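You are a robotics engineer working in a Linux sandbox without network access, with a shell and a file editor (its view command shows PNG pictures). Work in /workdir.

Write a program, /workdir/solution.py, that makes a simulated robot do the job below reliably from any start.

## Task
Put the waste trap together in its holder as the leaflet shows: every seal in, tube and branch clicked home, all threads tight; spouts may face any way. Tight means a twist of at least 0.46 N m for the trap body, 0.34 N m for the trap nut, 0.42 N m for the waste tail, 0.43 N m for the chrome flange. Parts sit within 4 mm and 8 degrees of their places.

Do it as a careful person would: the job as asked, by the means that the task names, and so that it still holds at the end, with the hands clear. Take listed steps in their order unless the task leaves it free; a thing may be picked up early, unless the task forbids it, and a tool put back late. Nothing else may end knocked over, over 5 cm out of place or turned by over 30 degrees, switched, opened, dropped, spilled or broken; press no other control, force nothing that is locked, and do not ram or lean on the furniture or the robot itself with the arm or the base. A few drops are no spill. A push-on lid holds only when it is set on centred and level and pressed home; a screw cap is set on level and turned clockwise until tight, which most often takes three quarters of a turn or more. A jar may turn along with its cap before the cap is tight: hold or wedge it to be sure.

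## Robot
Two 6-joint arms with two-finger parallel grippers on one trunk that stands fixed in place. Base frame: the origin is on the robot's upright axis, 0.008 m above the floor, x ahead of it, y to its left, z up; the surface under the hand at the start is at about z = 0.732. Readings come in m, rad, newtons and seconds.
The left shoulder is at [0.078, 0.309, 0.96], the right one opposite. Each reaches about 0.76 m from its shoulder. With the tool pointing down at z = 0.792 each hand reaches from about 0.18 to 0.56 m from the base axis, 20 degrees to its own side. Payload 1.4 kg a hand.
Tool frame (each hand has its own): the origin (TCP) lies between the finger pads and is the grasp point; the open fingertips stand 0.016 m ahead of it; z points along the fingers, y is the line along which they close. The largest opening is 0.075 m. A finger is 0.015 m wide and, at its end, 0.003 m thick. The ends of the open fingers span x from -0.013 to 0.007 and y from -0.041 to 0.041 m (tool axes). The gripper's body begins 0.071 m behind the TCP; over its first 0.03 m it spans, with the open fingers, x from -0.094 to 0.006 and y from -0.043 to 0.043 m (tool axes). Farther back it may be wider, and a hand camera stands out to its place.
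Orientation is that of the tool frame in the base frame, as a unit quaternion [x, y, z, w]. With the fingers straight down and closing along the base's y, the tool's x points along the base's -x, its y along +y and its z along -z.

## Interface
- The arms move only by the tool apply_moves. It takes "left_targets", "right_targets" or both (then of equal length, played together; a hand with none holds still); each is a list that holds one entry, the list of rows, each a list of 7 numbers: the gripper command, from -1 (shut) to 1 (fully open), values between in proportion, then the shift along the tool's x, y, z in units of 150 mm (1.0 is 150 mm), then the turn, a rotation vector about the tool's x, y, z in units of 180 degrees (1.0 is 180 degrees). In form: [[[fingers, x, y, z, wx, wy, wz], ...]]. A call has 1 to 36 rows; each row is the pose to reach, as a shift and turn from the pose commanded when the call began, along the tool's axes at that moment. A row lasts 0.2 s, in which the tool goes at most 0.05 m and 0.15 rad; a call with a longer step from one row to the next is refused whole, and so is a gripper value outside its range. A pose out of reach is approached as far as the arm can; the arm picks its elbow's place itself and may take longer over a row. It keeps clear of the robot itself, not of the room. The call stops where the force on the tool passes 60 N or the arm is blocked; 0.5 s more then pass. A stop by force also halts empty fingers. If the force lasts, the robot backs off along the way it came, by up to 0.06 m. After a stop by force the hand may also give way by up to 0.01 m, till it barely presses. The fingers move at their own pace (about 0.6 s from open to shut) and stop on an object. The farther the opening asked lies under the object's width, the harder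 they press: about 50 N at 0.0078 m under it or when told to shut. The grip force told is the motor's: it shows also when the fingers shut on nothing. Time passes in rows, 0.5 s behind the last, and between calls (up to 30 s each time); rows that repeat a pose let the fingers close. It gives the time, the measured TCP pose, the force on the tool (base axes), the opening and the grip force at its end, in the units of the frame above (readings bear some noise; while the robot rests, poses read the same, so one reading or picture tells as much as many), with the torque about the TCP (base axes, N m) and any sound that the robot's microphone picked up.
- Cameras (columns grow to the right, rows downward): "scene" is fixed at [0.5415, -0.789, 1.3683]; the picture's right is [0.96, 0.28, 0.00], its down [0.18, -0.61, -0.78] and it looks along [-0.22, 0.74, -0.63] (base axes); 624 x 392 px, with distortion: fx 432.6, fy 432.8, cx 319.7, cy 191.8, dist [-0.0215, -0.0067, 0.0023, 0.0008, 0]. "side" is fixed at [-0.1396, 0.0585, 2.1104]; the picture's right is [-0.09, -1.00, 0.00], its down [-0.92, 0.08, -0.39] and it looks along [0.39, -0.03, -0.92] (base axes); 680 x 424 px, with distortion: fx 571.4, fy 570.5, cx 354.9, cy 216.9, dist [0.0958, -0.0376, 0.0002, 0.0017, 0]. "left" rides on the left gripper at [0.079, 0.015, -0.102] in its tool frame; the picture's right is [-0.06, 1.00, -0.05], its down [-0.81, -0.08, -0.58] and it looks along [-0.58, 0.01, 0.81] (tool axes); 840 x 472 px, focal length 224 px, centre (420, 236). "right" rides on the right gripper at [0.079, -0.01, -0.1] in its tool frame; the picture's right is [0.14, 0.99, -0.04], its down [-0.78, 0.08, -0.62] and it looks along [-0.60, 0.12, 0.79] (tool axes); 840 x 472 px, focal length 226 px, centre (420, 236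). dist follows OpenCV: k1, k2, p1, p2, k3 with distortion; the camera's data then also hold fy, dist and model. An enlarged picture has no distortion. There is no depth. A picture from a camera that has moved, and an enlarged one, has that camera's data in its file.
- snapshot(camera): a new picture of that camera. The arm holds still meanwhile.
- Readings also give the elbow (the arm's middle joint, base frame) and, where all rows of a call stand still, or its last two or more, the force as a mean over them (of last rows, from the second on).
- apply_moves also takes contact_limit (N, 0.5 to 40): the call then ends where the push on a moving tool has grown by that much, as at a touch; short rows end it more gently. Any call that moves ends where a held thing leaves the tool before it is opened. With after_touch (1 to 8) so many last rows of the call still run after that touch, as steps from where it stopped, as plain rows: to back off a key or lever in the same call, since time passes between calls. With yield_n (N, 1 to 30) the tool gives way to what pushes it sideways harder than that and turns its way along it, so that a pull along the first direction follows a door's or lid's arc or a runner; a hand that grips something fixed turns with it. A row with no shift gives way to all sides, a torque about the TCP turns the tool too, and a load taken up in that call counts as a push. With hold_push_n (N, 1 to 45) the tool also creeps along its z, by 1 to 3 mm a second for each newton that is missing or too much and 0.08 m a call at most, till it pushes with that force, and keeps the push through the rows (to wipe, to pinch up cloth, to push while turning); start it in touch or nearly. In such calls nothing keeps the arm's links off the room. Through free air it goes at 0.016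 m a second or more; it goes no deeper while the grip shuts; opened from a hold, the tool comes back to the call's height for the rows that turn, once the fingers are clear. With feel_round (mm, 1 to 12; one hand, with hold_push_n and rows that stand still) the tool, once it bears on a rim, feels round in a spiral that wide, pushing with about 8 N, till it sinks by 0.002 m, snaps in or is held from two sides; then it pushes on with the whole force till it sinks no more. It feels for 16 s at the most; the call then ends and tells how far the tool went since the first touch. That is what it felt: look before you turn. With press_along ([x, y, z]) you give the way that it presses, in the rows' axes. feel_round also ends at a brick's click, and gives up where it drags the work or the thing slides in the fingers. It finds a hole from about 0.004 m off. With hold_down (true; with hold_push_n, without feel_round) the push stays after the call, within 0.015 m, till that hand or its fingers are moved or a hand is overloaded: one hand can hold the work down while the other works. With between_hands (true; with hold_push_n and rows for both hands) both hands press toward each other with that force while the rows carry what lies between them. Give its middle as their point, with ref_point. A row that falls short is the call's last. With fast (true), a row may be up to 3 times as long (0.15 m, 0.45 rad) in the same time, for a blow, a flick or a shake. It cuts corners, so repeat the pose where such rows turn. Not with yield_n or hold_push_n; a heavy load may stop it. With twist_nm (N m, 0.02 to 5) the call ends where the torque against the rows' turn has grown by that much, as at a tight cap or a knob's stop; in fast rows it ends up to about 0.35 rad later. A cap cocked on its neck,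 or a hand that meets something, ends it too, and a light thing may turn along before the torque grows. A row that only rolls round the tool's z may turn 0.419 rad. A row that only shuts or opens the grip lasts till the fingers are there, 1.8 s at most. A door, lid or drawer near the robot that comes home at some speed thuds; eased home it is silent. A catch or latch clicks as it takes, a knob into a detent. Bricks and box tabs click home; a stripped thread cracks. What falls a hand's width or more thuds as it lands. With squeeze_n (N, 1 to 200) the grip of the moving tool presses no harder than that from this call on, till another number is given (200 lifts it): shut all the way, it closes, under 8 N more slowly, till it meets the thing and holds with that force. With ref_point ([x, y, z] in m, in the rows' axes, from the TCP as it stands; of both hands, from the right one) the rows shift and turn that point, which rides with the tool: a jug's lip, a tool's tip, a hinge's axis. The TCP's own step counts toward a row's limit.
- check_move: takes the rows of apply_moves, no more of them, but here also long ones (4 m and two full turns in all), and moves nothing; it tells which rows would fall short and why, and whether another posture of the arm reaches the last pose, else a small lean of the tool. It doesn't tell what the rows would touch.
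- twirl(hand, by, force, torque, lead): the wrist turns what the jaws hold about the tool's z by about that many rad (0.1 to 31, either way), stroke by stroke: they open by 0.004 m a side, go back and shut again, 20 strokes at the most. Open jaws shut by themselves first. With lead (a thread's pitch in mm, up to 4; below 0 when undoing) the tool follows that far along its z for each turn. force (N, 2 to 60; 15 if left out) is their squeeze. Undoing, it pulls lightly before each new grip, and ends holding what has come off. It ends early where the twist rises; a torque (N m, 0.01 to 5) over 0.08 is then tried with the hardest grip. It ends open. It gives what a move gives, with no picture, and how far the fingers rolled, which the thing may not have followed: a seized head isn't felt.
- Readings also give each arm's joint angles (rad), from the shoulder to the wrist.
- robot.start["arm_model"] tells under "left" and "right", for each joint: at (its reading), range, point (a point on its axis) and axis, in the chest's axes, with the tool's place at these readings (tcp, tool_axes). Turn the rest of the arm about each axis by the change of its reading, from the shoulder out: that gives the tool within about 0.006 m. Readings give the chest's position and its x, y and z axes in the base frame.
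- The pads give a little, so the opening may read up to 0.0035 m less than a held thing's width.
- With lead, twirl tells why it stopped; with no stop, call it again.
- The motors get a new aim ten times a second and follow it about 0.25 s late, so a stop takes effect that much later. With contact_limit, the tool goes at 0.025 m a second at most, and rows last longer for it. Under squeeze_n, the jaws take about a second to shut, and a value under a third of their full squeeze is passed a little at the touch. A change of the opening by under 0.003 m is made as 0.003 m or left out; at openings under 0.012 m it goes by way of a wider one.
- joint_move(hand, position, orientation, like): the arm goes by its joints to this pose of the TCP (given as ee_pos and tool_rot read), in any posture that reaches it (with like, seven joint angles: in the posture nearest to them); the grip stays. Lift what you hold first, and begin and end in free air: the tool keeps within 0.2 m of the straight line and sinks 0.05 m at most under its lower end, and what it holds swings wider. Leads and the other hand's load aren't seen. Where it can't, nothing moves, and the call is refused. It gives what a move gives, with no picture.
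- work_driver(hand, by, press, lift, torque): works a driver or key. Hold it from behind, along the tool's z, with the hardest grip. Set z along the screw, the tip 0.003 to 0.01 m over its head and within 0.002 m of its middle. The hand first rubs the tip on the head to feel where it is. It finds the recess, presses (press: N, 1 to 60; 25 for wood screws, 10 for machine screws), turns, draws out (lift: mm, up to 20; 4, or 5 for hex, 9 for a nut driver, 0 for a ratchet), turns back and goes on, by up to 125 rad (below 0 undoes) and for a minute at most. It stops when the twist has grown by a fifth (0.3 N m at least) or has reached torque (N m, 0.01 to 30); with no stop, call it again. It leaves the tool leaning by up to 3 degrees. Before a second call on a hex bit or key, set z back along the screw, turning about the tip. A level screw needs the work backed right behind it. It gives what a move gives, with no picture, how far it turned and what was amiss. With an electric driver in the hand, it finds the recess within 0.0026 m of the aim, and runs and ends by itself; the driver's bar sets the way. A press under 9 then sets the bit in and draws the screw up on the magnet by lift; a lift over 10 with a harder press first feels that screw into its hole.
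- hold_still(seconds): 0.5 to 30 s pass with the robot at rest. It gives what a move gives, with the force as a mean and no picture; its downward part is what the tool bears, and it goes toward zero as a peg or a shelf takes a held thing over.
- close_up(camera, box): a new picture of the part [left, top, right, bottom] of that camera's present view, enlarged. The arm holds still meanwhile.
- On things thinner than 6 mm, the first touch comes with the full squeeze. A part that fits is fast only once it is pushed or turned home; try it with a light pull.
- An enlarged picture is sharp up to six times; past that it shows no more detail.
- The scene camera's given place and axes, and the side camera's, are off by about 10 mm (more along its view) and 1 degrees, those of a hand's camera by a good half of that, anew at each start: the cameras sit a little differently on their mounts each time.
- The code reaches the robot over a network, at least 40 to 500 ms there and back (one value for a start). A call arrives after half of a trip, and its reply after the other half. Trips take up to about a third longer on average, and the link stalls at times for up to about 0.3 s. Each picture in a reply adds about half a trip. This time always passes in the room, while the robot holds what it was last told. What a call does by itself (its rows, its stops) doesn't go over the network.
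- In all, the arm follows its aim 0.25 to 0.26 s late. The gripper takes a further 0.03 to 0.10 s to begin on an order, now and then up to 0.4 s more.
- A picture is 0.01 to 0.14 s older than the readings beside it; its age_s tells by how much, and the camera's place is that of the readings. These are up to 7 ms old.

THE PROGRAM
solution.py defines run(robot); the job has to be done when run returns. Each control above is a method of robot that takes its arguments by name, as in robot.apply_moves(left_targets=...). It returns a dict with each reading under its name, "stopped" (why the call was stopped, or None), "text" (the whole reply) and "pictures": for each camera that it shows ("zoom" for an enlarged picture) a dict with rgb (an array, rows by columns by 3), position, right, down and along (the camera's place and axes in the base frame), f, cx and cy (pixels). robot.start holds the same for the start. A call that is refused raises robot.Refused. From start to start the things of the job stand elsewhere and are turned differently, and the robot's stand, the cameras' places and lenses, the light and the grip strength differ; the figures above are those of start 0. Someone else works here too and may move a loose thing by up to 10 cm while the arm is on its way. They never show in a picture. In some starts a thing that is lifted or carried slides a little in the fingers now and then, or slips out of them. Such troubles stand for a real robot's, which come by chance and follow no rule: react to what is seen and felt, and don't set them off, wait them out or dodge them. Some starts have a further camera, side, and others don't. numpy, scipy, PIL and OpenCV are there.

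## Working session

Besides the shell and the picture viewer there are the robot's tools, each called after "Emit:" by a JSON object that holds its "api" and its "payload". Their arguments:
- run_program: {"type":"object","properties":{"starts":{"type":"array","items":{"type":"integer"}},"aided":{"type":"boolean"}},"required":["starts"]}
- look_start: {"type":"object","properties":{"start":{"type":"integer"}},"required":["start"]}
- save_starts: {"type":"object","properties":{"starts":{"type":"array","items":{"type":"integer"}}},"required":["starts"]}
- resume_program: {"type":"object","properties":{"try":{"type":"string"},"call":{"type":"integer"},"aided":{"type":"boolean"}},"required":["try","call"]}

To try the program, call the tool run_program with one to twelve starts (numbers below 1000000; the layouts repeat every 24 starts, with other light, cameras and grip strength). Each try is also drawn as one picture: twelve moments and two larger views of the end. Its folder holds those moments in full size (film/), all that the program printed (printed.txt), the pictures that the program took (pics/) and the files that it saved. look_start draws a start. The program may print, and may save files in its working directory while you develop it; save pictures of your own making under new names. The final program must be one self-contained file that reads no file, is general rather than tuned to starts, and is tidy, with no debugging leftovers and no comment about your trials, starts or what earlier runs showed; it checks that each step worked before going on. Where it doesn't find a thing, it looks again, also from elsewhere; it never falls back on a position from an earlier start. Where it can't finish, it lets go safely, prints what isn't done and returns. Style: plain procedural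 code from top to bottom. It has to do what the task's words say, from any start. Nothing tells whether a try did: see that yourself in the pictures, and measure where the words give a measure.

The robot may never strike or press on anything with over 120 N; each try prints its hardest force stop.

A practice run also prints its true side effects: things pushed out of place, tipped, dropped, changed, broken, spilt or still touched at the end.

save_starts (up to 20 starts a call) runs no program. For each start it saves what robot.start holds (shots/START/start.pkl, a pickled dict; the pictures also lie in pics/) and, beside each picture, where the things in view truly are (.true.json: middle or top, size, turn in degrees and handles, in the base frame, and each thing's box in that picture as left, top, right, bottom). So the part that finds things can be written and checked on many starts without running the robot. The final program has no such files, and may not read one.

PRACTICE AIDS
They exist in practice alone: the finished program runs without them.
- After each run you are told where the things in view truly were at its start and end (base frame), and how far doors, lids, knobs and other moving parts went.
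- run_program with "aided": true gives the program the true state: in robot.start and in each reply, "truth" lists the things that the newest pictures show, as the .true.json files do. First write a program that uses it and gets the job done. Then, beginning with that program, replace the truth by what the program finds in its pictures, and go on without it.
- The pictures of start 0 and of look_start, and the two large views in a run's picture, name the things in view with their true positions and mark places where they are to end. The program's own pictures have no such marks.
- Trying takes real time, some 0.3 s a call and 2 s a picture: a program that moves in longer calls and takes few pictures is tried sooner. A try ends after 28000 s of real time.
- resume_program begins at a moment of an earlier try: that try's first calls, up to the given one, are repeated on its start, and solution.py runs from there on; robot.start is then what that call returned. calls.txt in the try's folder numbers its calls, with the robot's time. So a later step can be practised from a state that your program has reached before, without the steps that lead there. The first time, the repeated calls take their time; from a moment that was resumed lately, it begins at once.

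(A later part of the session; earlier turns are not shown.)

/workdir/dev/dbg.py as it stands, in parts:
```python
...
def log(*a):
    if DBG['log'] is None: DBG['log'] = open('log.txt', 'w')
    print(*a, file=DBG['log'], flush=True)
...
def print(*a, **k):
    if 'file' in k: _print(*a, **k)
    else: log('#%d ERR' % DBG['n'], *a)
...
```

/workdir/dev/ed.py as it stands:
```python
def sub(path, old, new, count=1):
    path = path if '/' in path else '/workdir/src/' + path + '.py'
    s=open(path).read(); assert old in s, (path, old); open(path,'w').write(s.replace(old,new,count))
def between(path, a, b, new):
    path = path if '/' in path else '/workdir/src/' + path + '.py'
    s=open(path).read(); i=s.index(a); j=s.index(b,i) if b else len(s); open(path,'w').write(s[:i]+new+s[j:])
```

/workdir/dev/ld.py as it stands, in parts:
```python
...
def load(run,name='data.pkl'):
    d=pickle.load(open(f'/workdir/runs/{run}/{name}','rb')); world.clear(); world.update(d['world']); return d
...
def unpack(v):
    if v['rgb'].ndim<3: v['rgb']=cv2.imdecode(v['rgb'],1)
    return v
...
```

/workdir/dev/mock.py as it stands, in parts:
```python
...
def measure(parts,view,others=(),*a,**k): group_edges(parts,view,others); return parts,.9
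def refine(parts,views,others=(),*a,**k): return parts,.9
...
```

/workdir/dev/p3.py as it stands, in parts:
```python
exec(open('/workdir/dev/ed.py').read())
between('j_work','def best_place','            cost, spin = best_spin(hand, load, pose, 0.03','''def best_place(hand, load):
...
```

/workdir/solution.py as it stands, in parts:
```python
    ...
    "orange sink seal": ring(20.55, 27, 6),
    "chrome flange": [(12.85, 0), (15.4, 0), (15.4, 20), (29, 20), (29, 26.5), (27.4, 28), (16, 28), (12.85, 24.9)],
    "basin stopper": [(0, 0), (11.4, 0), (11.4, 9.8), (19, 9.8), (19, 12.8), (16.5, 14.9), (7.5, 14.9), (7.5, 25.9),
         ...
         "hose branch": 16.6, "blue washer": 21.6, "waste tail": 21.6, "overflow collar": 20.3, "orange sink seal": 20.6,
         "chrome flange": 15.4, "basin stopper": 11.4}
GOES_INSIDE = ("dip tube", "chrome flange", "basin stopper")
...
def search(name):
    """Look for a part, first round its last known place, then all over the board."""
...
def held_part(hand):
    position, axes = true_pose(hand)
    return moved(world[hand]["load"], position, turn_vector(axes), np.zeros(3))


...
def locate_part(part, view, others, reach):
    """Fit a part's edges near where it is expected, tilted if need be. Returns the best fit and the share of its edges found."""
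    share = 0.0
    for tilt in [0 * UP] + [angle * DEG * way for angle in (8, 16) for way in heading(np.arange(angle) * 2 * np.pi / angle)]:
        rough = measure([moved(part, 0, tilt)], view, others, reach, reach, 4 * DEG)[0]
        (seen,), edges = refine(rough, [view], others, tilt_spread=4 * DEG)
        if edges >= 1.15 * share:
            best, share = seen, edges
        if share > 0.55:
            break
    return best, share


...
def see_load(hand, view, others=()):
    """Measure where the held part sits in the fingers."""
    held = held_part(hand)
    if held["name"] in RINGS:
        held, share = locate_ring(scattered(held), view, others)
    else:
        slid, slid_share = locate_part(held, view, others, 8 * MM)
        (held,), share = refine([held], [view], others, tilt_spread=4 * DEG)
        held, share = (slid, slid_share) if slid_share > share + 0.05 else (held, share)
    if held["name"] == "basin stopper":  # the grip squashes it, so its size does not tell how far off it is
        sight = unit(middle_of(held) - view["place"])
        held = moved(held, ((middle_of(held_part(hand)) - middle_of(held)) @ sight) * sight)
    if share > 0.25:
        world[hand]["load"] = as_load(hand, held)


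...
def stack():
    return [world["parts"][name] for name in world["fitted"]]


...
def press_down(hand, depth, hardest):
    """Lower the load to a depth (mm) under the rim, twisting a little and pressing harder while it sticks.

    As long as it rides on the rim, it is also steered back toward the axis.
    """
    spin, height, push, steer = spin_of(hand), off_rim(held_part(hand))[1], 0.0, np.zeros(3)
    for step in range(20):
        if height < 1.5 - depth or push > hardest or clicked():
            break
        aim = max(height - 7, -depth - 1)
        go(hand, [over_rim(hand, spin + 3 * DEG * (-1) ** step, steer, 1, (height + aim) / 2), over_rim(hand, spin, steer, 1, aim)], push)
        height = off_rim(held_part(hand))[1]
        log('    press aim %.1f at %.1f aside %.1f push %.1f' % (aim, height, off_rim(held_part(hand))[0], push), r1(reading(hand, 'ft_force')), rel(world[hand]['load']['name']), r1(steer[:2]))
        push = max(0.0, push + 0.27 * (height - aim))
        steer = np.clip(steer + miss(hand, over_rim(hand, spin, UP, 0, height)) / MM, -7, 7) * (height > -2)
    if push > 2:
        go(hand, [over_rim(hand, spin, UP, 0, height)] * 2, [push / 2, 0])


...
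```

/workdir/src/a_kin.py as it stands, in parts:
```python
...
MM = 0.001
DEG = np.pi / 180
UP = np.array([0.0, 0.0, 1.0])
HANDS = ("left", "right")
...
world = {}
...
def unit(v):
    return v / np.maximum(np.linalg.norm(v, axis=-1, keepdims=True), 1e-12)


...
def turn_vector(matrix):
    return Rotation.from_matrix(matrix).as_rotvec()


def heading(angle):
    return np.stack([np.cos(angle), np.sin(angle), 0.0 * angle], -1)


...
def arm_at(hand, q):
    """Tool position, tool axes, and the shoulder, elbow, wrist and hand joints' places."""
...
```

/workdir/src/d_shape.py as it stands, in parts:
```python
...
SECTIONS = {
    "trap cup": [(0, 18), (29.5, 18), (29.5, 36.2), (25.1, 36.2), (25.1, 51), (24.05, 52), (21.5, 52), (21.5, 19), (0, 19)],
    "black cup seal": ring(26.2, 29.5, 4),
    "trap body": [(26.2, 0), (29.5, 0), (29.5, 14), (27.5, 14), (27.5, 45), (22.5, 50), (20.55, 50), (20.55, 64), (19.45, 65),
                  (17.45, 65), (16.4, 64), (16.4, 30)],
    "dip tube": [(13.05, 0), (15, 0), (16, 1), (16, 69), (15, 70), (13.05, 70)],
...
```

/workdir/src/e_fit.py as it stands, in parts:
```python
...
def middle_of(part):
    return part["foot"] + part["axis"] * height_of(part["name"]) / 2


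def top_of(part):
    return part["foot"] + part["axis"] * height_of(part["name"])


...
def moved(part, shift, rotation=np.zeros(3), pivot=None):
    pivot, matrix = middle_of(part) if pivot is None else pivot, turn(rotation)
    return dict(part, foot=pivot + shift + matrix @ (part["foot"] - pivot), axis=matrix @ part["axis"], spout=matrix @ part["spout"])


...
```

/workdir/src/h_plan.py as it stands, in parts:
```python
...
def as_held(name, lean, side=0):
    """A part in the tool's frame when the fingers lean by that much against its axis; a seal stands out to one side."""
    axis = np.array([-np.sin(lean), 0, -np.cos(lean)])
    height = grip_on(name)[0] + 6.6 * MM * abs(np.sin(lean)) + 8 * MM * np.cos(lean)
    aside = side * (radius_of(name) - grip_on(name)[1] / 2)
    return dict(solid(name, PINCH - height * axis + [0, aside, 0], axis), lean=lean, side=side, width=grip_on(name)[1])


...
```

```bash
cd /workdir && cat > dev/u30.py <<'EOF'
exec(open('/workdir/dev/ld.py').read())
import re,collections
# collect see_joint pictures with a held part NAME: view, truth foot in camera's frame, nominal hold
NAME=sys.argv[1]; out=[]
for run in sorted(f for r in sys.argv[2:] for f in glob.glob('/workdir/runs/%s_start*'%r)):
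    if not os.path.exists(run+'/log.txt'): continue
    L=open(run+'/log.txt').read().split('\n'); lean=None; ns=[]
    for l in L:
        m=re.match(r'#(\d+) PICK (.*) (left|right) lean (-?\d+)',l)
        if m: lean=int(m[4]) if m[2]==NAME else None; first=True
        m=re.match(r'#(\d+) (joint|picked|started)',l)
        if m and lean is not None: ns.append((int(m[1]),m[2],lean))
    cks=sorted(glob.glob(run+'/ck*.pkl'))
    if not ns: continue
    w=pickle.load(open(cks[0],'rb'))[1]
    seq=[]
    for n,kind,lean in ns:
        ds=[pickle.load(open(f,'rb')) for f in sorted(glob.glob(run+'/m/%03d_*.pkl'%n),key=lambda f:int(f.split('_')[-1][:-4]))]
        if not ds: continue
        st=[d for d in ds if d['before'][-1]['name']!=NAME]
        seq.append(dict(n=n,kind=kind,lean=lean,view=ds[0]['view'],before=ds[0]['before'][0],others=ds[0]['others'],truth=ds[0]['truth'],stack=st[-1]['after'] if st else None, held=st[-1]['others'][0] if st else None))
    out.append((run.split('/')[-1],{h:w[h] for h in HANDS},seq))
pickle.dump(out,open('/workdir/dev/seq_%s.pkl'%NAME.split()[-1],'wb'))
print(len(out),sum(len(o[2]) for o in out))
EOF
python3 dev/u30.py 'chrome flange' 043 045 046; ls -la dev/seq_*; python3 - <<'EOF'
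import pickle
o=pickle.load(open('/workdir/dev/seq_flange.pkl','rb'))
print(o[0][2][1]['truth']['chrome flange'], o[0][2][1]['truth']['waste tail'])
print([(r[0][4:],r[2][0]['lean'],len(r[2])) for r in o])
EOF
```

```text
35 199
-rw-r--r-- 1 agent agent 108211689 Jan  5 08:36 dev/seq_flange.pkl
{'name': 'chrome flange', 'centre': [0.525, 0.153, 1.01], 'size': [0.058, 0.058, 0.028], 'yaw': 26.0, 'tilt': 12, 'foot_top_z': [0.987, 1.032]} {'name': 'waste tail', 'centre': [0.527, 0.156, 0.951], 'size': [0.051, 0.051, 0.042], 'yaw': 14.0, 'tilt': 0, 'foot_top_z': [0.93, 0.972]}
[('start116', 35, 6), ('start29', 45, 6), ('start56', -5, 5), ('start67', 50, 5), ('start68', 35, 4), ('start75', 45, 5), ('start77', 45, 4), ('start80', -10, 5), ('start87', 40, 5), ('start89', 40, 5), ('start91', 50, 6), ('start120', 35, 4), ('start121', 45, 6), ('start122', 30, 5), ('start124', 40, 4), ('start129', 54, 15), ('start131', 52, 4), ('start132', 40, 4), ('start133', 50, 7), ('start134', 35, 6), ('start135', 40, 4), ('start136', 40, 5), ('start74', 30, 5), ('start123', 50, 20), ('start126', 50, 8), ('start127', 35, 4), ('start128', -5, 6), ('start130', 50, 5), ('start137', 40, 5), ('start138', 30, 6), ('start139', 50, 4), ('start140', 35, 4), ('start141', 40, 4), ('start142', 40, 4), ('start143', 50, 4)]
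```

```bash
cd /workdir && cat > dev/u31.py <<'EOF'
exec(open('/workdir/dev/ld.py').read())
O=pickle.load(open('/workdir/dev/seq_flange.pkl','rb')); NAME='chrome flange'
for run,w,seq in O:
    world.update(w); row=[]
    for e in seq:
        if e['kind']!='joint' or e['stack'] is None: continue
        v=e['view']; T=e['truth']; tail=[p for p in e['stack'] if p['name']=='waste tail'][0]
        true=middle_of(tail)+np.subtract(T[NAME]['centre'],T['waste tail']['centre'])
        p,ax,_=arm_at(v['hand'],v['q']); nom=moved(as_held(NAME,e['lean']*DEG),p,turn_vector(ax),np.zeros(3))
        s=unit(middle_of(nom)-v['place'])
        row.append('%.0f/%.0f(%+.0f)'%((true-middle_of(nom))@s/MM,(middle_of(e['held'])-middle_of(nom))@s/MM, np.arccos(e['held']['axis'][2])/DEG-T[NAME]['tilt']))
    print(run[1:3]+run[9:],seq[0]['lean'],' '.join(row[:12]))
EOF
python3 dev/u31.py
```

```text
43116 35 -2/1(-1) -2/1(-1) -2/1(-2) -2/1(-1)
4329 45 0/1(-0) -0/1(-1) 0/0(-1) 0/1(-0)
4356 -5 0/2(-1) 1/2(-0)
4367 50 -1/-0(-0) -1/1(+0) -1/1(-0)
4368 35 -1/1(-1) -1/1(-1)
4375 45 1/4(-0) 1/4(-0) 2/4(-0)
4377 45 2/4(-0) 3/4(-0)
4380 -10 -1/1(-1) -1/1(-1)
4387 40 1/3(-1) 1/2(-1) 1/2(-1)
4389 40 -2/1(-1) -1/0(-1) -2/-0(-1)
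4391 50 -1/0(-0) -2/2(-1) -1/1(-1) -2/2(-1)
45120 35 -1/2(-1) -2/2(-0)
45121 45 0/3(-0) 1/2(-1) 2/2(-1) 1/2(-0)
45122 30 -1/2(-1) -1/1(-0) -1/2(-0)
45124 40 1/2(-0) 1/1(-0)
45129 54 1/4(-1) 1/5(-2) 2/10(+7) 2/11(+7) 2/15(+8) 3/15(+8) 4/18(+8) 4/6(+2) 2/6(+2) 2/3(-0)
45131 52 -2/0(-1) -2/1(-2)
45132 40 -1/0(-1) -0/0(-0)
45133 50 -0/1(-1) -0/1(+0)
45134 35 -1/1(-0) -1/1(-0) -1/1(-0) -1/0(-1)
45135 40 -1/2(-1) -1/2(-1)
45136 40 -1/2(-1) -0/2(-1) -1/1(-1)
4574 30 1/4(-0) 1/3(-1) 1/3(-1)
46123 50 -1/2(-0) -1/1(-1) -1/4(-2) -1/7(-4) -0/11(-4) 1/12(-4) 0/6(-4) -0/7(-4) 0/10(-6) 0/9(-6) 0/9(-5) 1/7(-5)
46126 50 1/7(-4) 1/6(-3) 1/7(-3) 1/7(-4)
46127 35 -2/0(-1) -2/-0(+0)
46128 -5 -1/3(-1) -2/2(-1) -2/3(-1)
46130 50 -2/-0(-1) -1/0(-1) -2/-1(-1)
46137 40 -3/0(+0) -2/0(-0) -2/0(-0)
46138 30 2/4(-1) 2/3(-1) 2/3(-1) 2/3(-1)
46139 50 0/6(-4) 0/6(-4)
46140 35 0/2(-1) -1/2(-2)
46141 40 -2/1(-1) -1/1(-1)
46142 40 -2/1(-1) -2/1(-1)
46143 50 -2/2(-1) -1/1(-1)
```

```bash
cd /workdir && cat > dev/u32.py <<'EOF'
exec(open('/workdir/dev/ld.py').read())
O=pickle.load(open('/workdir/dev/seq_flange.pkl','rb')); NAME='chrome flange'
stem,R,need,freeze=map(float,sys.argv[1:5])
SECTIONS[NAME]=[(12.85, 0), (stem, 0), (stem, 20), (R, 20), (R, 26.5), (R-1.6, 28), (16, 28), (12.85, 24.9)]
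def locate_part(part, view, others, reach):
    share = needed = 0.0
    for tilt in [0 * UP] + [angle * DEG * way for angle in (8, 16) for way in heading(np.arange(angle) * 2 * np.pi / angle)]:
        rough = measure([moved(part, 0, tilt)], view, others, reach, reach if freeze<2 else 1.5*MM, 4 * DEG)[0]
        (seen,), edges = refine(rough, [view], others, tilt_spread=4 * DEG)
        if edges >= needed:
            best, share, needed = seen, edges, edges * (1.15 if tilt.any() else need)
        if share > 0.55:
            break
    return best, share
E=[];S=[]
for run,w,seq in O:
    if len(sys.argv)>5 and seq[0]['lean']<50: continue
    world.update(w); row=[]; load=None
    for e in seq:
        v=unpack(e['view']); T=e['truth']; p,ax,_=arm_at(v['hand'],v['q'])
        before=e['before'] if e['kind']=='picked' or load is None else moved(load,p,turn_vector(ax),np.zeros(3))
        slid,ss=locate_part(before,v,e['others'],8*MM)
        (held,),share=refine([before],[v],e['others'],tilt_spread=4*DEG)
        if ss>share+.05: held,share=slid,ss
        s=unit(middle_of(held)-v['place'])
        if freeze: held=moved(held,((top_of(before)-top_of(held))@s)*s)
        if share<=.25: held=before
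        load=moved(held,-p,turn_vector(ax.T),p); v.pop('tensor',None)
        if e['kind']!='joint' or e['stack'] is None: continue
        tail=[q for q in e['stack'] if q['name']=='waste tail'][0]
        true=middle_of(tail)+np.subtract(T[NAME]['centre'],T['waste tail']['centre'])
        E.append(((middle_of(held)-true)@s/MM,np.arccos(held['axis'][2])/DEG-T[NAME]['tilt'],(middle_of(held)-true)[2]/MM)); S.append(share)
        row.append('%.0f(%+.0f)%.2f'%(*E[-1][:2],share))
    if max(abs(x[0]) for x in E[-len(row):])>3.5 or max(abs(x[1]) for x in E[-len(row):])>2.5: print(run[1:3]+run[9:],seq[0]['lean'],' '.join(row[:12]))
print(sys.argv[1:],np.mean(E,0),np.std(E,0),np.mean(S))
EOF
(time python3 dev/u32.py 15.4 29 1.3 1 h) > /tmp/a1 2>&1 & (time python3 dev/u32.py 15.8 29 1.3 1 h) > /tmp/a2 2>&1; wait; cat /tmp/a1 /tmp/a2
```

```text
45129 54 -0(-1)0.69 -1(-2)0.66 -3(+0)0.48 -4(+0)0.45 -4(+0)0.44 -4(-0)0.44 -5(-0)0.43 -5(-2)0.36 -3(-0)0.44 -3(-0)0.49
46123 50 2(-0)0.53 2(-1)0.56 2(-0)0.53 2(-1)0.54 1(-1)0.53 0(-0)0.56 1(-1)0.58 2(-1)0.61 1(-4)0.43 0(-6)0.50 0(-5)0.46 -1(-5)0.52
46126 50 -0(-4)0.55 -0(-3)0.53 -0(-3)0.53 0(-4)0.59
46139 50 -1(-4)0.48 -1(-4)0.51
['15.4', '29', '1.3', '1', 'h'] [-0.002 -1.709 -0.647] [2.083 1.8   1.033] 0.5128064578069716

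real	1m35.806s
user	1m33.762s
sys	0m0.849s
45129 54 -0(-1)0.68 -1(-2)0.69 -3(+0)0.46 -4(+0)0.47 -4(-0)0.49 -5(-0)0.50 -6(-0)0.48 -5(-2)0.42 -3(-0)0.45 -3(-0)0.48
46123 50 2(-0)0.56 2(-1)0.59 2(-0)0.56 2(-1)0.59 1(-1)0.60 0(-0)0.56 1(-1)0.64 2(-1)0.64 1(-4)0.40 0(-4)0.47 1(-4)0.44 -0(-4)0.45
46126 50 -0(-4)0.59 -0(-3)0.49 -0(-3)0.53 0(-4)0.57
46139 50 -1(-4)0.52 -1(-3)0.46
['15.8', '29', '1.3', '1', 'h'] [ 0.028 -1.478 -0.578] [2.135 1.442 0.974] 0.5202869227726689

real	1m31.545s
user	1m28.130s
sys	0m0.857s
```

```bash
cd /workdir && (python3 dev/u32.py 15.8 29 1.15 1 h) > /tmp/a1 2>&1 & cd /workdir; (python3 dev/u32.py 15.8 28.6 1.3 2 h) > /tmp/a2 2>&1; wait; cat /tmp/a1 /tmp/a2
```

```text
45129 54 -0(-1)0.68 -1(-2)0.69 -3(+0)0.48 -4(+0)0.48 -4(-1)0.48 -5(-0)0.50 -6(-0)0.48 -5(-2)0.42 -2(+5)0.42 -2(+4)0.53
46123 50 2(-0)0.56 2(-1)0.59 2(-0)0.56 2(-1)0.59 1(-1)0.60 0(-0)0.56 1(-1)0.64 2(-1)0.64 1(-4)0.40 0(-4)0.47 1(-4)0.44 -0(-4)0.45
46126 50 -0(-4)0.59 -0(-3)0.49 -0(-3)0.53 0(-4)0.57
46139 50 -1(-4)0.52 -1(-3)0.46
['15.8', '29', '1.15', '1', 'h'] [ 0.098 -1.283 -0.486] [2.032 1.859 1.113] 0.521450619008026
45129 54 -0(-1)0.67 -1(-2)0.64 -3(+0)0.55 -4(-0)0.48 -4(-0)0.51 -5(-0)0.46 -6(-0)0.46 -5(+0)0.47 -3(+0)0.48 -3(-0)0.48
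46126 50 -0(-4)0.51 -1(-4)0.53 -0(-3)0.53 0(-4)0.54
46139 50 -1(-4)0.53 -1(-4)0.46
['15.8', '28.6', '1.3', '2', 'h'] [ 0.176 -0.969 -0.438] [2.103 1.189 0.723] 0.5357723554877439
```

```bash
cd /workdir && rm dev/seq_flange.pkl && python3 - <<'EOF'
exec(open('/workdir/dev/ed.py').read())
sub('d_shape','[(12.85, 0), (15.4, 0), (15.4, 20), (29, 20)','[(12.85, 0), (15.8, 0), (15.8, 20), (29, 20)')
sub('d_shape','"chrome flange": 15.4, "basin stopper": 11.4}','"chrome flange": 15.8, "basin stopper": 11.4}')
sub('j_work','''    share = 0.0
    for tilt in [0 * UP]''','''    needed = 0.0
    for tilt in [0 * UP]''')
sub('j_work','''        if edges >= 1.15 * share:
            best, share = seen, edges
''','''        if edges >= needed:
            best, share, needed = seen, edges, edges * (1.15 if tilt.any() else 1.3)
''')
sub('j_work','''    if held["name"] == "basin stopper":  # the grip squashes it, so its size does not tell how far off it is
        sight = unit(middle_of(held) - view["place"])
        held = moved(held, ((middle_of(held_part(hand)) - middle_of(held)) @ sight) * sight)
''','''    if held["name"] in ("chrome flange", "basin stopper"):  # one mirrors, the other squashes: their size does not tell their distance
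        anchor, sight = top_of if held["name"] == "chrome flange" else middle_of, unit(middle_of(held) - view["place"])
        held = moved(held, ((anchor(held_part(hand)) - anchor(held)) @ sight) * sight)
''')
sub('k_fit','-7, 7) * (height > -2)','-7, 7) * (-2 < height < 1.5)')
EOF
cat src/f_cal.py src/g_find.py src/i_survey.py
```

```text
# ---------------------------------------------------------------- self-calibration

# Poses from which the left hand looks over the board: x, y, z, azimuth, lean. The right hand mirrors them.
SURVEY_POSES = [(0.33, 0.33, 0.96, 5, 0), (0.40, 0.36, 0.93, 80, -25), (0.47, 0.20, 0.93, 45, 25),
                (0.38, 0.10, 0.91, 55, -15), (0.27, 0.12, 0.90, -15, 0), (0.41, 0.03, 0.91, -30, 10),
                (0.52, 0.15, 0.97, -25, 30), (0.50, 0.10, 0.90, 10, 50), (0.43, 0.20, 0.91, -110, -20), (0.50, 0.36, 0.93, -60, 20)]
PARK = np.array([0.9, -0.1, 1.75, 1.3, 0.0, 0.0])
# An arm's fit: six joint offsets (degrees), its camera's shift (mm) and turn (degrees), and the sag of three joints.
FIT_SPREAD = np.array([2.0] * 6 + [0.3] * 3 + [0.6] * 3 + [0.6] * 3)
FINGER_OUTLINE = np.array([(6.6, 16.3, -31.3), (6.4, 7.6, -10.3), (6.6, 2.4, 16.3), (5.6, 0, 16.5), (-6.3, 0, 15.8),
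                           (-31, 0.8, -12)]) * MM


def park_joints(hand):
    return PARK * [SIDE[hand], 1, 1, 1, 1, 1]


def survey_joints(hand, pose):
    x, y, z, azimuth, lean = pose
    return joints_for(hand, np.array([x, y * SIDE[hand], z]), tool_axes(azimuth * SIDE[hand] * DEG, lean * DEG))


def clear_of_hand(view):
    """A mask of the pixels that do not show the camera's own hand."""
    position, axes, _ = arm_at(view["hand"], view["q"])
    outline = np.array([[0.007, 0.05, 0.025], [0.01, 0.075, -0.06], [0.01, 0.075, -0.14]])
    outline = project(view, position + np.r_[outline, outline[::-1] * [1, -1, 1]] @ axes.T)
    return cv2.fillPoly(np.ones(view["rgb"].shape[:2], np.uint8), [np.int32(outline)], 0)


def features(view):
    gray, mask = cv2.cvtColor(view["rgb"], cv2.COLOR_RGB2GRAY), clear_of_hand(view)
    points, codes = cv2.SIFT_create(2000, contrastThreshold=0.015, enable_precise_upscale=True).detectAndCompute(gray, mask)
    flat = (np.array([point.pt for point in points]) - view["centre"]) / view["f"]
    return np.c_[flat, np.ones(len(flat))], np.sqrt(codes / codes.sum(1, keepdims=True))


def shared_features(views):
    """Pairs of sight lines, in their cameras' axes, that two views have of one spot."""
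    found, pairs = [features(view) for view in views], []
    for i, (lines_i, codes_i) in enumerate(found):
        for j, (lines_j, codes_j) in enumerate(found[:i]):
            distance = 2 - 2 * codes_i @ codes_j.T
            best, (first, second) = distance.argmin(1), np.partition(distance, 1, axis=1)[:, :2].T
            good = (first < 0.62 * second) & (distance.argmin(0)[best] == np.arange(len(best)))
            a, b = lines_i[good], lines_j[best[good]]
            near = np.abs(miss_angles(views[i], views[j], unit(a), unit(b))) < 9 * DEG
            if near.sum() < 20:
                continue
            _, agree = cv2.findEssentialMat(a[near, :2], b[near, :2], np.eye(3), cv2.RANSAC, 0.999, 1.2 / views[i]["f"])
            if agree is not None and agree.sum() >= 15:
                chosen = np.flatnonzero(near)[agree.ravel() > 0]
                chosen = chosen[::1 + len(chosen) // 80]
                pairs.append((i, j, unit(a[chosen]), unit(b[chosen])))
    return pairs


def miss_angles(one, other, a, b):
    """By what angle sight lines of two views miss each other."""
    base, a, b = unit(other["place"] - one["place"]), a @ one["axes"].T, b @ other["axes"].T
    normal_a, normal_b = np.cross(base, a), np.cross(base, b)
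    return (normal_a * b).sum(1) / np.sqrt((normal_a ** 2).sum(1) + (normal_b ** 2).sum(1) + 1e-3)


def robust_fit(residuals, start, spread, scales, step=1e-3):
    """Gauss-Newton with a prior about the start and a Cauchy loss whose scale shrinks."""
    values = np.array(start, float)
    for scale in scales:
        now = residuals(values)
        slopes = np.transpose([(residuals(values + step * e) - now) / step for e in np.eye(len(values))])
        weighted = slopes / (1 + (now / scale) ** 2)[:, None]
        values = values - np.linalg.solve(weighted.T @ slopes + np.diag(spread ** -2.0),
                                          weighted.T @ now + (values - start) / spread ** 2)
    return values


def finger_edges(hand, q, gap):
    position, axes, _ = arm_at(hand, q)
    sides = np.diff(FINGER_OUTLINE, axis=0)
    counts = np.ceil(np.linalg.norm(sides, axis=1) / (1.4 * MM)).astype(int)
    shares = np.concatenate([(np.arange(count) + 0.5) / count for count in counts])[:, None]
    directions = np.repeat(sides, counts, axis=0)
    points = np.repeat(FINGER_OUTLINE[:-1], counts, axis=0) + shares * directions + [0, gap / 2, 0]
    return position + np.r_[points, points * [1, -1, 1]] @ axes.T, unit(np.r_[directions, directions * [1, -1, 1]]) @ axes.T


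def calibrate_mount(view):
    """Find where a camera sits on its hand from the fingers' outline in its picture."""
    hand = view["hand"]
    position, axes, _ = arm_at(hand, view["q"])
    points, directions = finger_edges(hand, view["q"], view["gap"])
    rough = rough_shift(view, points, directions, 22 * MM, 20 * MM)
    shift, _, share = fit_edges([(view, points + rough, directions)], position + rough, 5 * MM, 0.6 * DEG)
    if share > 0.6:
        world[hand]["fit"][6:9] -= (rough + shift) @ axes / MM
    return share > 0.6


def calibrate(views):
    """Fit both arms' joint errors and camera mounts so that the sight lines of all views meet."""
    pairs = shared_features(views)

    def residuals(values):
        for view in views:
            locate_camera(view, values.reshape(2, -1)[HANDS.index(view["hand"])])
        return np.concatenate([miss_angles(views[i], views[j], a, b) for i, j, a, b in pairs]) / (0.25 * DEG)

    values = robust_fit(residuals, np.concatenate([world[hand]["fit"] for hand in HANDS]), np.tile(FIT_SPREAD, 2), [10, 5, 3, 2, 1, 0.7, 0.5, 0.5])
    for hand, fit in zip(HANDS, values.reshape(2, -1)):
        world[hand]["fit"] = fit
    return np.median(np.abs(residuals(values)))


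# ---------------------------------------------------------------- finding the board and the parts

CELL = 1.5 * MM
WORK_AREA = np.array([[0.14, -0.58], [0.84, 0.62]])


def cell_places(area, z=0.0):
    x, y = (np.arange(low, high, CELL, dtype=np.float32) for low, high in area.T)
    return np.stack(np.broadcast_arrays(x[:, None], y, np.float32(z)), -1)


def from_above(view, picture, area, z):
    """A picture laid onto the level plane at height z, as cells of the area (rows along x)."""
    steps = np.array([[0, CELL, 0], [CELL, 0, 0], [*area[0], z] - view["place"]]) @ view["axes"]
    lens = np.array([[view["f"], 0, view["centre"][0]], [0, view["f"], view["centre"][1]], [0, 0, 1]])
    size = [len(np.arange(low, high, CELL)) for low, high in area.T[::-1]]
    return cv2.warpPerspective(picture, lens @ steps.T, size, flags=cv2.INTER_LINEAR | cv2.WARP_INVERSE_MAP,
                               borderMode=cv2.BORDER_REPLICATE)


def view_weights(views, area, z):
    """How much each view counts for each cell: near and steep views count most."""
    weights = []
    for view in views:
        sight = cell_places(area, z) - np.float32(view["place"])
        distance = np.linalg.norm(sight, axis=-1)
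        shown = from_above(view, np.pad(clear_of_hand(view)[4:-4, 4:-4], 4), area, z) * (sight @ view["axes"][:, 2] > 0)
        weights.append(shown * (sight[..., 2] / distance) ** 2 * np.minimum(0.25 / distance, 1))
    return np.float32(weights / (np.sum(weights, axis=0) + 0.05))


def tint(colours, gamma):
    """Red against green, blue against green, and brightness, all as logarithms."""
    red, green, blue = np.moveaxis(np.float32(gamma) * np.log((np.float32(colours) + 10) / 265), -1, 0)
    return np.stack([np.clip(red - green, -1.0, 1.3), np.maximum(blue - green, -1.2), green + 5.58], -1)


def balance_colours(hand, views):
    """Offset part of a camera's brightness and colour cast, going by how it shows the green board."""
    colours = np.concatenate([view["rgb"][::7, ::7].reshape(-1, 3) for view in views if view["hand"] == hand])
    red, blue, brightness = tint(colours, 1).T
    board = np.median(colours[(red < -0.17) & (blue < 0.05) & (brightness > 3.3)], axis=0)
    world[hand]["gamma"] = (np.log((BOARD_COLOUR + 10) / 265) / np.log((board + 10) / 265)) ** 0.55


def greenness(view):
    red, blue, _ = np.moveaxis(tint(cv2.GaussianBlur(view["rgb"], (0, 0), 0.7), world[view["hand"]]["gamma"]), -1, 0)
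    return np.clip((-red - 0.22) / 0.12, 0, 1) * (blue < 0.15)


def green_share(views, area, z):
    """For each cell at height z, the share of the views that see the green board behind it."""
    return sum(weight * from_above(view, greenness(view), area, z) for view, weight in zip(views, view_weights(views, area, z)))


def level_edges(views, weights, area, z):
    """The edges on which the views agree at height z, as cosine and sine of their doubled direction."""
    total = 0
    for view, weight in zip(views, weights):
        flat = cv2.GaussianBlur(np.float32(from_above(view, view["rgb"], area, z)), (0, 0), 0.6)
        dx, dy = cv2.Scharr(flat, -1, 0, 1), cv2.Scharr(flat, -1, 1, 0)
        xx, xy, yy = (np.einsum("ijk,ijk->ij", a, b) for a, b in ((dx, dx), (dx, dy), (dy, dy)))
        total = total + np.stack([xx - yy, 2 * xy]) * (weight / (xx + yy + (32 * 14) ** 2))
    return total


def open_rims(name, flipped):
    """Radius, height and visible share of the rims that a standing part shows from above."""
    corners = section(name)
    ways = heading(np.arange(12) * np.pi / 6) * 0.6 + UP * (-0.8 if flipped else 0.8)
    sight = (corners @ [[1, 0, 0], [0, 0, 1]])[:, None] + np.arange(0.5, 60)[:, None, None, None] * MM * ways
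    shares = 1 - inside_part(solid(name, np.zeros(3)), sight).any(0).mean(1)
    return [(radius, height_of(name) - height if flipped else height, share)
            for (radius, height), share in zip(corners, shares) if radius > 5 * MM and share > 0.3]


def standing_scores(views, area, feet, flipped=False):
    """For each (name, height of its lower end), a map of how well its rims fit the edges about each cell."""
    weights, levels = view_weights(views, area, feet[0][1] + 0.03), {}
    x, y = np.mgrid[-22:23, -22:23] * CELL
    for name, foot in feet:
        total, mass = 0, 0
        for radius, height, share in open_rims(name, flipped):
            level = round((foot + height) / (3 * MM))
            if level not in levels:
                levels[level] = level_edges(views, weights, area, level * 3 * MM)
            band = share * np.clip(1 - np.abs(np.hypot(x, y) - radius) / CELL, 0, 1)
            total += sum(cv2.filter2D(edges, -1, band * wave(2 * np.arctan2(y, x))) for edges, wave in zip(levels[level], (np.cos, np.sin)))
            mass += share * band.sum()
        yield total / np.float32(mass)


def peaks(score, area, count):
    """The places and values of a map's highest local maxima."""
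    rows, columns = np.nonzero((score == cv2.dilate(score, np.ones((15, 15)))) & (score > 0))
    best = np.argsort(-score[rows, columns])[:count]
    return [(area[0] + CELL * np.array([rows[i], columns[i]]), score[rows[i], columns[i]]) for i in best]


def board_outline(views, z):
    green = cv2.morphologyEx(np.uint8(green_share(views, WORK_AREA, z) > 0.35), cv2.MORPH_OPEN, np.ones((7, 7)))
    outline = max(cv2.findContours(green, cv2.RETR_EXTERNAL, cv2.CHAIN_APPROX_SIMPLE)[0], key=cv2.contourArea)
    return WORK_AREA[0] + CELL * cv2.boxPoints(cv2.minAreaRect(outline))[:, ::-1]


def find_board(views):
    """The board's middle, axes and height; the height is the one at which the seals on their bars are sharpest."""
    heights = np.arange(0.723, 0.785, 3 * MM)
    corners = board_outline(views, heights.mean())
    area = np.array([corners.min(0) - 0.05, corners.max(0) + 0.05])
    scores = [score.max() for score in standing_scores(views, area, [(name, z + BAR_HEIGHT) for z in heights for name in RINGS])]
    z = heights[ndimage.gaussian_filter1d(np.reshape(scores, (len(heights), -1)).sum(1), 1).argmax()]
    corners = board_outline(views, z)
    along = unit(np.r_[max(np.diff(corners, axis=0), key=np.linalg.norm), 0])
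    along *= np.sign(along[1])
    world["board"] = dict(centre=np.r_[corners.mean(0), z], axes=np.transpose([np.cross(along, UP), along, UP]), area=area)


def best_views(views, part, count):
    """The views that show a part from nearest by and most steeply."""
    def worth(view):
        sight, box = view["place"] - middle_of(part), box_around(part, 0)
        return np.mean(in_picture(view, box) & ~behind_hand(view, box)) ** 3 * sight[2] / (sight @ sight)

    return [view for view in sorted(views, key=worth, reverse=True)[:count] if worth(view) > 0.1]


def sample(view, picture, points, *more):
    pixels = np.clip(np.round(project(view, points)), 0, np.array(view["rgb"].shape[1::-1]) - 1).astype(int)
    return picture[(pixels[..., 1], pixels[..., 0], *more)]


def likeness(name, view, colours):
    """From 0 to 1, how much colours of a view look like the part."""
    mean, spread = np.float32(TINTS.get(name, WHITE))
    return np.exp(-0.5 * (((tint(colours, world[view["hand"]]["gamma"]) - mean) / spread) ** 2).sum(-1))


def colour_match(name, views, points):
    return np.mean([likeness(name, view, sample(view, view["rgb"], points)) for view in views], axis=0)


def points_within(part):
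    cache = world.setdefault("within", {})
    if part["name"] not in cache:
        points = np.random.default_rng(0).uniform([-0.03, -0.03, 0], [0.03, 0.03, 0.07], (30000, 3))
        cache[part["name"]] = points[inside_part(solid(part["name"], np.zeros(3)), points)][:120]
    return part["foot"] + cache[part["name"]] @ [*across_axes(part["axis"]), part["axis"]]


def edge_match(part, views, shifts):
    """For each shift of a part, how well its edges cover those in the views."""
    total = np.zeros(len(shifts))
    for view in views:
        if "maps" not in view:
            view["maps"] = np.stack([np.int8(127 * one) for one in edge_maps(view, 1.0)], -1)
        points, directions = visible_edges(part, view, spacing=3 * MM)
        if len(points):
            total += sample(view, view["maps"], points + shifts[:, None], direction_bins(view, points, directions)).mean(1) / 127
    return total / len(views)


def judge(part, views, step=CELL):
    """Shift a guess to where it fits best, and score it by its rims, its other edges and its colour."""
    steps = step * np.arange(-3, 4)
    shifts = np.stack(np.meshgrid(steps, steps, [-2 * MM, 0, 2 * MM]), -1).reshape(-1, 3)
    edges = edge_match(part, views, shifts)
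    part = moved(part, shifts[edges.argmax()])
    colour = colour_match(part["name"], views, points_within(part)).mean()
    return dict(part, score=(part.get("rims", 3 * edges.max()) + 3 * edges.max()) * colour)


def board_height():
    return world["board"]["centre"][2]


def beyond_board(points):
    """How far points lie outside the board's outline; negative inside."""
    offset = (points - world["board"]["centre"]) @ world["board"]["axes"]
    return (np.abs(offset[..., :2]) - BOARD_HALF).max(-1)


def standing_guesses(feet, views, area, flipped=False):
    guesses = []
    for (name, z), scores in zip(feet, standing_scores(views, area, feet, flipped)):
        ranked = []
        for place, rims in peaks(scores, area, 40):
            guess = dict(solid(name, [*place, z + flipped * height_of(name)], -UP if flipped else UP), rims=rims)
            near = best_views(views, guess, 6)
            if near and beyond_board(guess["foot"]) < (0.08 if z < board_height() else 0.04):
                ranked.append((rims * colour_match(name, near, points_within(guess)).mean(), guess, near))
        guesses += [judge(guess, near) for _, guess, near in sorted(ranked, key=lambda entry: -entry[0])[:6]]
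    return guesses


def toppled(name, place, azimuth, tilt):
    """A part that rests on the board with its middle over a place and its top tilted toward the azimuth."""
    part = solid(name, np.zeros(3), np.sin(tilt) * heading(azimuth) + np.cos(tilt) * UP)
    return moved(part, np.r_[place[:2] - middle_of(part)[:2], board_height() - extent(part)[0]])


def lying_guesses(name, views, area, known):
    """Guesses for a part that lies on its side, where its colour shows and no known part is."""
    tilts = np.multiply(TOPPLED.get(name, [90]), DEG)
    cells = cell_places(area, middle_of(toppled(name, UP, 0.0, tilts[0]))[2])
    match = sum(weight * colour_match(name, [view], cells) for view, weight in zip(views, view_weights(views, area, cells[0, 0, 2])))
    match *= beyond_board(cells) < 0.03
    for shape in (shape for part in known for shape in cylinders_of(part)):
        match *= cylinder_distance(cells, *shape) > 3 * MM
    guesses = []
    for place, _ in peaks(cv2.GaussianBlur(np.float32(match), (0, 0), 8), area, 5):
        tries = [toppled(name, place, angle * DEG, tilt) for angle in range(0, 180 if name == "dip tube" else 360, 12) for tilt in tilts]
        near = best_views(views, tries[0], 5)
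        if near:
            best = max((judge(guess, near, 2 * CELL) for guess in tries), key=lambda guess: guess["score"])
            tries = [moved(best, along * best["axis"] * [1, 1, 0], UP * angle * DEG)
                     for angle in (-8, -4, 0, 4, 8) for along in (-0.008, 0, 0.008)]
            guesses.append(max((judge(guess, near) for guess in tries), key=lambda guess: guess["score"]))
    return guesses


def share_out(guesses, known):
    """Choose among the guesses so that each part has its own place and the scores add up highest."""
    def same_place(one, other):
        return np.linalg.norm((middle_of(one) - middle_of(other))[:2]) < 0.033

    sites, names = [], sorted({guess["name"] for guess in guesses})
    for guess in sorted(guesses, key=lambda guess: -guess["score"]):
        if not any(same_place(guess, part) for part in known):
            site = next((site for site in sites if same_place(guess, next(iter(site.values())))), None)
            if site is None:
                sites.append(site := {})
            site.setdefault(guess["name"], guess)
    scores = np.reshape([site[name]["score"] if name in site else 0 for site in sites for name in names], (len(sites), len(names)))
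    return [sites[i][names[j]] for i, j in zip(*linear_sum_assignment(-scores)) if scores[i, j] > 0.08]


def with_spout(part, views):
    """Add the direction of a part's spout: the one in which all views show its colour."""
    views, (first, second) = best_views(views, part, 6), across_axes(part["axis"])
    if part["name"] not in SPOUTS or not views:
        return part
    height, radius, reach = SPOUTS[part["name"]]
    angles = np.arange(0, 360, 5)[:, None] * DEG
    ways = np.cos(angles) * first + np.sin(angles) * second
    points = np.array([part["foot"] + far * ways + (height + up * radius) * part["axis"] + aside * radius * np.cross(part["axis"], ways)
                       for far in np.linspace(0.032, reach - 0.002, 5) for aside, up in ((0, 0), (-0.7, 0), (0.7, 0), (0, 0.7), (0, -0.7))])
    match = np.sort([colour_match(part["name"], [view], points) for view in views], axis=0)[:4].mean((0, 1))
    return dict(part, spout=ways[ndimage.gaussian_filter1d(match, 1, mode="wrap").argmax()])


def find_parts(views):
    area = world["board"]["area"]
    feet = [(name, board_height() + BAR_HEIGHT * (name in RINGS)) for name in SECTIONS if name != "dip tube"]
    parts = [with_spout(part, views) for part in share_out(standing_guesses(feet, views, area), [])]
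    parts += share_out(lying_guesses("dip tube", views, area, parts), parts)
    world["parts"] = {part["name"]: part for part in parts}
    world["bars"] = [part for part in parts if part["name"] in RINGS]


# ---------------------------------------------------------------- the survey

def survey():
    """Look over the board with both hands, calibrate the arms from these pictures, and find the parts."""
    views = []
    for hand in HANDS:
        go(hand, [park_joints(hand)], gap=0.05)
    for hand in HANDS:
        mounted = False
        for pose in SURVEY_POSES:
            go(hand, [survey_joints(hand, pose)], rest=2)
            views.append(look(hand))
            if not mounted:
                fingers = finger_edges(hand, true_joints(hand), 0.085)[0]
                mounted = calibrate_mount(look(hand, np.r_[fingers, fingers + 0.02 * true_pose(hand)[1][:, 2]]))
        go(hand, [park_joints(hand)])
        balance_colours(hand, views)
    calibrate([locate_camera(view) for view in views])
    find_board(views)
    find_parts(views)
    board = world["board"]
    for hand in HANDS:
        for far in (0.11, -0.09):
            spot, taken = board["centre"] + board["axes"] @ [far, 0.32 * SIDE[hand], 0], []
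            for _ in range(2):
                taken += view_from_above(hand, spot, taken)
            views += taken
    calibrate(views)
    find_board(views)
    find_parts(views)
    for name in [name for name in SECTIONS if name not in world["parts"]]:
        world["parts"].update({name: part for part in find_again(name, views, world["board"]["area"] + [[-0.04], [0.04]])})
    return views


def trust_in(guess, views):
    """A guess counts less if few views show it, if it may be the leaflet or the board's edge, or if it has proved wrong before."""
    refuted = sum(np.linalg.norm(middle_of(guess) - middle_of(wrong)) < (20 if is_lying(guess) else 6) * MM
                  and guess["axis"] @ wrong["axis"] > 0.95 for wrong in world["refuted"])
    far, aside, _ = (middle_of(guess) - world["board"]["centre"]) @ world["board"]["axes"]
    at_leaflet = far > BOARD_HALF[0] - 0.02 * is_lying(guess) and abs(aside) < 0.23
    at_edge = is_lying(guess) and beyond_board(middle_of(guess)) > 0
    return (0, 0.35, 0.85, 1)[len(best_views(views, guess, 3))] * 0.7 ** (refuted + int(at_leaflet) + int(at_edge))


def find_again(name, views, area):
    """Find a part that has been moved or has fallen, whichever way up it is now."""
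    others = [part for other, part in world["parts"].items() if other != name]
    feet = [(name, board_height() + raised) for raised in (0, -BOARD_STEP, BAR_HEIGHT)[:2 + (name in RINGS)]]
    guesses = standing_guesses(feet, views, area)
    if name not in EITHER_WAY_UP:
        guesses += [dict(guess, score=0.9 * guess["score"]) for guess in standing_guesses(feet[:1], views, area, flipped=True)]
    if name not in RINGS or all(guess["score"] < 0.3 for guess in guesses):
        guesses += [dict(guess, score=0.9 * guess["score"]) for guess in lying_guesses(name, views, area, others)]
    guesses = [dict(guess, score=guess["score"] * trust_in(guess, views)) for guess in guesses]
    log('  guesses', [(r1(g['foot'], 1e3, 0), r1(g['axis']), round(float(g['score']), 2)) for g in sorted(guesses, key=lambda g: -g['score'])[:4]])
    return [with_spout(part, views) for part in share_out(guesses, others) if part["score"] > 0.2]


def hover_over_trap(hand, name, spare=0.0):
    """Bring an empty hand over the place of a part on the trap, if it gets there with some reach to spare."""
    (cost, spin), load = min(((fitting_spin(hand, load, spare), load) for load in ways_to_hold(name, range(20, 61, 10))),
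                             key=lambda option: option[0][0] + option[1]["lean"])
    if cost < np.inf:
        take_turn(hand)
        travel(hand, joints_holding(hand, load, rim_for(name) + 0.04 * UP, spin), FULL_GAP, rest=1)
    return cost < np.inf


def check_trap(name):
    """Look with one hand, then with the other, whether a part is on the trap."""
    for hand in HANDS:
        if hover_over_trap(hand, name):
            if is_on_trap(hand, name):
                return True
            del world["parts"][name]
    return False


def search(name):
    """Look for a part, first round its last known place, then all over the board."""
    board, last = world["board"], world["parts"].pop(name, None)
    spots = [board["centre"] + board["axes"] @ [far, aside, 0] for aside in (-0.3, -0.15, 0.15, 0.3) for far in (-0.08, 0.09)]
    if last and name in SEATS and over_trap(last) and check_trap(name):
        return
    if last:
        spots = [np.r_[last["foot"][:2], board_height()], *sorted(spots, key=lambda spot: np.linalg.norm(spot - last["foot"]))]
    found = []
    for spot in spots:
        hand, views = nearest_hand(spot), []
        for _ in range(3):
            views += view_from_above(hand, spot, views)
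        dbg_views(views)
        found += find_again(name, views, np.array([spot[:2] - 0.15, spot[:2] + 0.15])) if views else []
        if any(part["score"] > 0.38 or name in RINGS for part in found):
            break
    if not found:
        raise RuntimeError(f"the {name} is nowhere to be seen")
    world["parts"][name] = max(found, key=lambda part: part["score"])
    world["missing"].discard(name)


def doubt(name):
    """Give up the place at which a part was thought to be."""
    world["missing"].add(name)
    world["refuted"].append(world["parts"][name])
```

```bash
cd /workdir && python3 - <<'EOF'
exec(open('/workdir/dev/ed.py').read())
sub('k_fit','''    return [world["parts"][name] for name in world["fitted"]]''','''    return [world["parts"][name] for name in world["fitted"] if name in world["parts"]]''')
sub('i_survey','''[[-0.04], [0.04]])})
    return views
''','''[[-0.04], [0.04]])})
    if "trap cup" not in world["parts"]:
        search("trap cup")
    return views  # dev
''')
EOF
cat > dev/final.sh <<'EOF'
#!/bin/sh
cd /workdir; cat dev/head.txt src/[a-z]_*.py | grep -vE "^\s*(log\(|dbg_views\()|# dev$" > solution.py; python3 -m py_compile solution.py; python3 dev/lint.py
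EOF
cat > dev/head.txt <<'EOF'
"""Put the waste trap together in its holder.

Both hand cameras first survey the board; the same pictures calibrate the arms. Then each part, in the leaflet's order,
is measured from near by, picked up, lined up with the trap by sight, and hooked, clicked or screwed home.
"""
EOF
cat > dev/lint.py <<'EOF'
import ast,builtins,re,collections
s=open('/workdir/solution.py').read(); t=ast.parse(s)
defined=set(dir(builtins)); used=collections.Counter()
for n in ast.walk(t):
    if isinstance(n,ast.FunctionDef): defined.add(n.name)
    if isinstance(n,ast.arg): defined.add(n.arg)
    if isinstance(n,ast.Name):
        if isinstance(n.ctx,ast.Load): used[n.id]+=1
        else: defined.add(n.id)
    if isinstance(n,ast.alias): defined.add((n.asname or n.name))
    if isinstance(n,ast.ExceptHandler) and n.name: defined.add(n.name)
print('undefined',sorted(set(used)-defined))
print('unused',sorted(defined-set(used)-set(dir(builtins))-{'_','run'}))
for f in [n for n in t.body if isinstance(n,ast.FunctionDef)]:
    loads={n.id for n in ast.walk(f) if isinstance(n,ast.Name) and isinstance(n.ctx,ast.Load)}
    st={n.id for n in ast.walk(f) if isinstance(n,ast.Name) and not isinstance(n.ctx,ast.Load)}|{n.arg for n in ast.walk(f) if isinstance(n,ast.arg)}
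    if st-loads-{'_'}: print(f.name,'unused local',st-loads-{'_'})
print(len(s.split('\n')),'lines; longest',max(map(len,s.split('\n'))), 'over 140:',sum(len(l)>140 for l in s.split('\n')))
EOF
sh dev/final.sh; cat dev/mock.py | head -70
```

```text
undefined []
unused ['rays']
2288 lines; longest 147 over 140: 5
# offline smoke test: perfect kinematics, vision stubbed.  mock.py start
exec(open('/workdir/dev/ld.py').read())
os.makedirs('/tmp/mock',exist_ok=True); os.chdir('/tmp/mock')
class Robot:
    class Refused(Exception): pass
    def __init__(s):
        s.pose={h:list(arm_at(h,world[h]['aim'])[:2]) for h in HANDS}; s.gap={h:.05 for h in HANDS}; s.t=0; s.turned=0; s.pics=0; s.n=0; s.name=None
    def reply(s,**k):
        r=dict(time_s=s.t,stopped=None,text='heard: snap' if s.name in CLICKS and world['left']['load'] is None and s.n%5==0 or s.name in CLICKS and s.n%7==0 else '',pictures={},truth=[dict(name='trap cup',centre=[0,0,0],foot_top_z=[0,0],tilt=0,yaw=0)])
        for h in HANDS:
            r.update({h+'_ee_pos':s.pose[h][0],h+'_tool_rot':Rotation.from_matrix(s.pose[h][1]).as_quat(),h+'_ft_force':[0,0,2],h+'_ft_torque':[0,0,1.0*(s.turned>15)],h+'_gripper_force':0,h+'_joint angles':[0]*7,
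                      h+'_finger_gap':max(s.gap[h],grip_on(s.name)[1]-.001 if s.name else 0)})
        s.n+=1; return dict(r,**k)
    def apply_moves(s,**k):
        for h in HANDS:
            if h+'_targets' in k:
                rows=np.array(k[h+'_targets'][0]); assert 1<=len(rows)<=36 and np.isfinite(rows).all() and np.abs(rows[:,0]).max()<=1+1e-12,rows
                p0,R0=s.pose[h]; p,R=p0,R0
                for r in rows:
                    p1,R1=p0+R0@r[1:4]*.15,R0@turn(r[4:]*np.pi)
                    assert np.linalg.norm(p1-p)<=.05 and np.linalg.norm(turn_vector(R1@R.T))<=.15,(np.linalg.norm(p1-p),np.linalg.norm(turn_vector(R1@R.T)))
                    if 'twist_nm' in k: s.turned-=turn_vector(R1@R.T)[2]
                    p,R=p1,R1
                s.pose[h]=[p,R]; s.gap[h]=(rows[-1,0]+1)/2*.075; s.t+=.2*len(rows)+.7
        return s.reply()
    def pic(s,h):
        p,R=s.pose[h]; place,frame=world[h]['mount']; A=R@frame; s.pics+=1; s.t+=.3
        return dict(rgb=np.zeros((472,840,3),np.uint8),f=224,cx=420,cy=236,position=p+R@place,right=A[:,0],down=A[:,1],along=A[:,2])
    def snapshot(s,camera): return dict(text='',pictures={camera:s.pic(camera)})
    def close_up(s,camera,box): return dict(text='',pictures={'zoom':s.pic(camera)})
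    def joint_move(s,hand,position,orientation,like): return s.reply()
    def hold_still(s,seconds): s.t+=seconds; return s.reply()
def measure(parts,view,others=(),*a,**k): group_edges(parts,view,others); return parts,.9
def refine(parts,views,others=(),*a,**k): return parts,.9
_cs=colour_share
def colour_share(*a): _cs(*a); return 1.
_lr=locate_ring
def locate_ring(p,*a): return p[0],.9
WEIGHTS={}; JOINT_LAG=JOINT_LAG*1e-3; JOINT_DROOP=JOINT_DROOP*0; JOINT_PLAY=JOINT_PLAY*0
exec(open('/workdir/dev/dbg.py').read()); DBG.update(max=3000,verbose=0)
for s in map(int,sys.argv[1:]):
    found(s); world.update(fitted=['trap cup'],missing=set(),heard='',missed=[],tipped=False,popped=False,refuted=[],spouts={}); world['washer on bar']=True; [world[h].update(gamma=np.ones(3)) for h in HANDS]
    for h in HANDS: world[h].update(lead=0.,play=0.,stopped=True,aim=park_joints(h))
    R=world['robot']=Robot(); world['reply']=R.reply(); DBG['calls']=0; out=[]
    for name in SEATS:
        R.name,R.turned=name,0; t0,n0,p0,c0=R.t,R.n,R.pics,time.process_time()
        try: fit(name)
        except RuntimeError as e: _print('ERR',e); world['parts'][name]=seated(name); world['fitted'].append(name)
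        out.append('%s %ds %dc %dp cpu%d'%(name.split()[0],R.t-t0,R.n-n0,R.pics-p0,time.process_time()-c0))
    _print(s,'total',int(R.t),R.n,R.pics,out)
```

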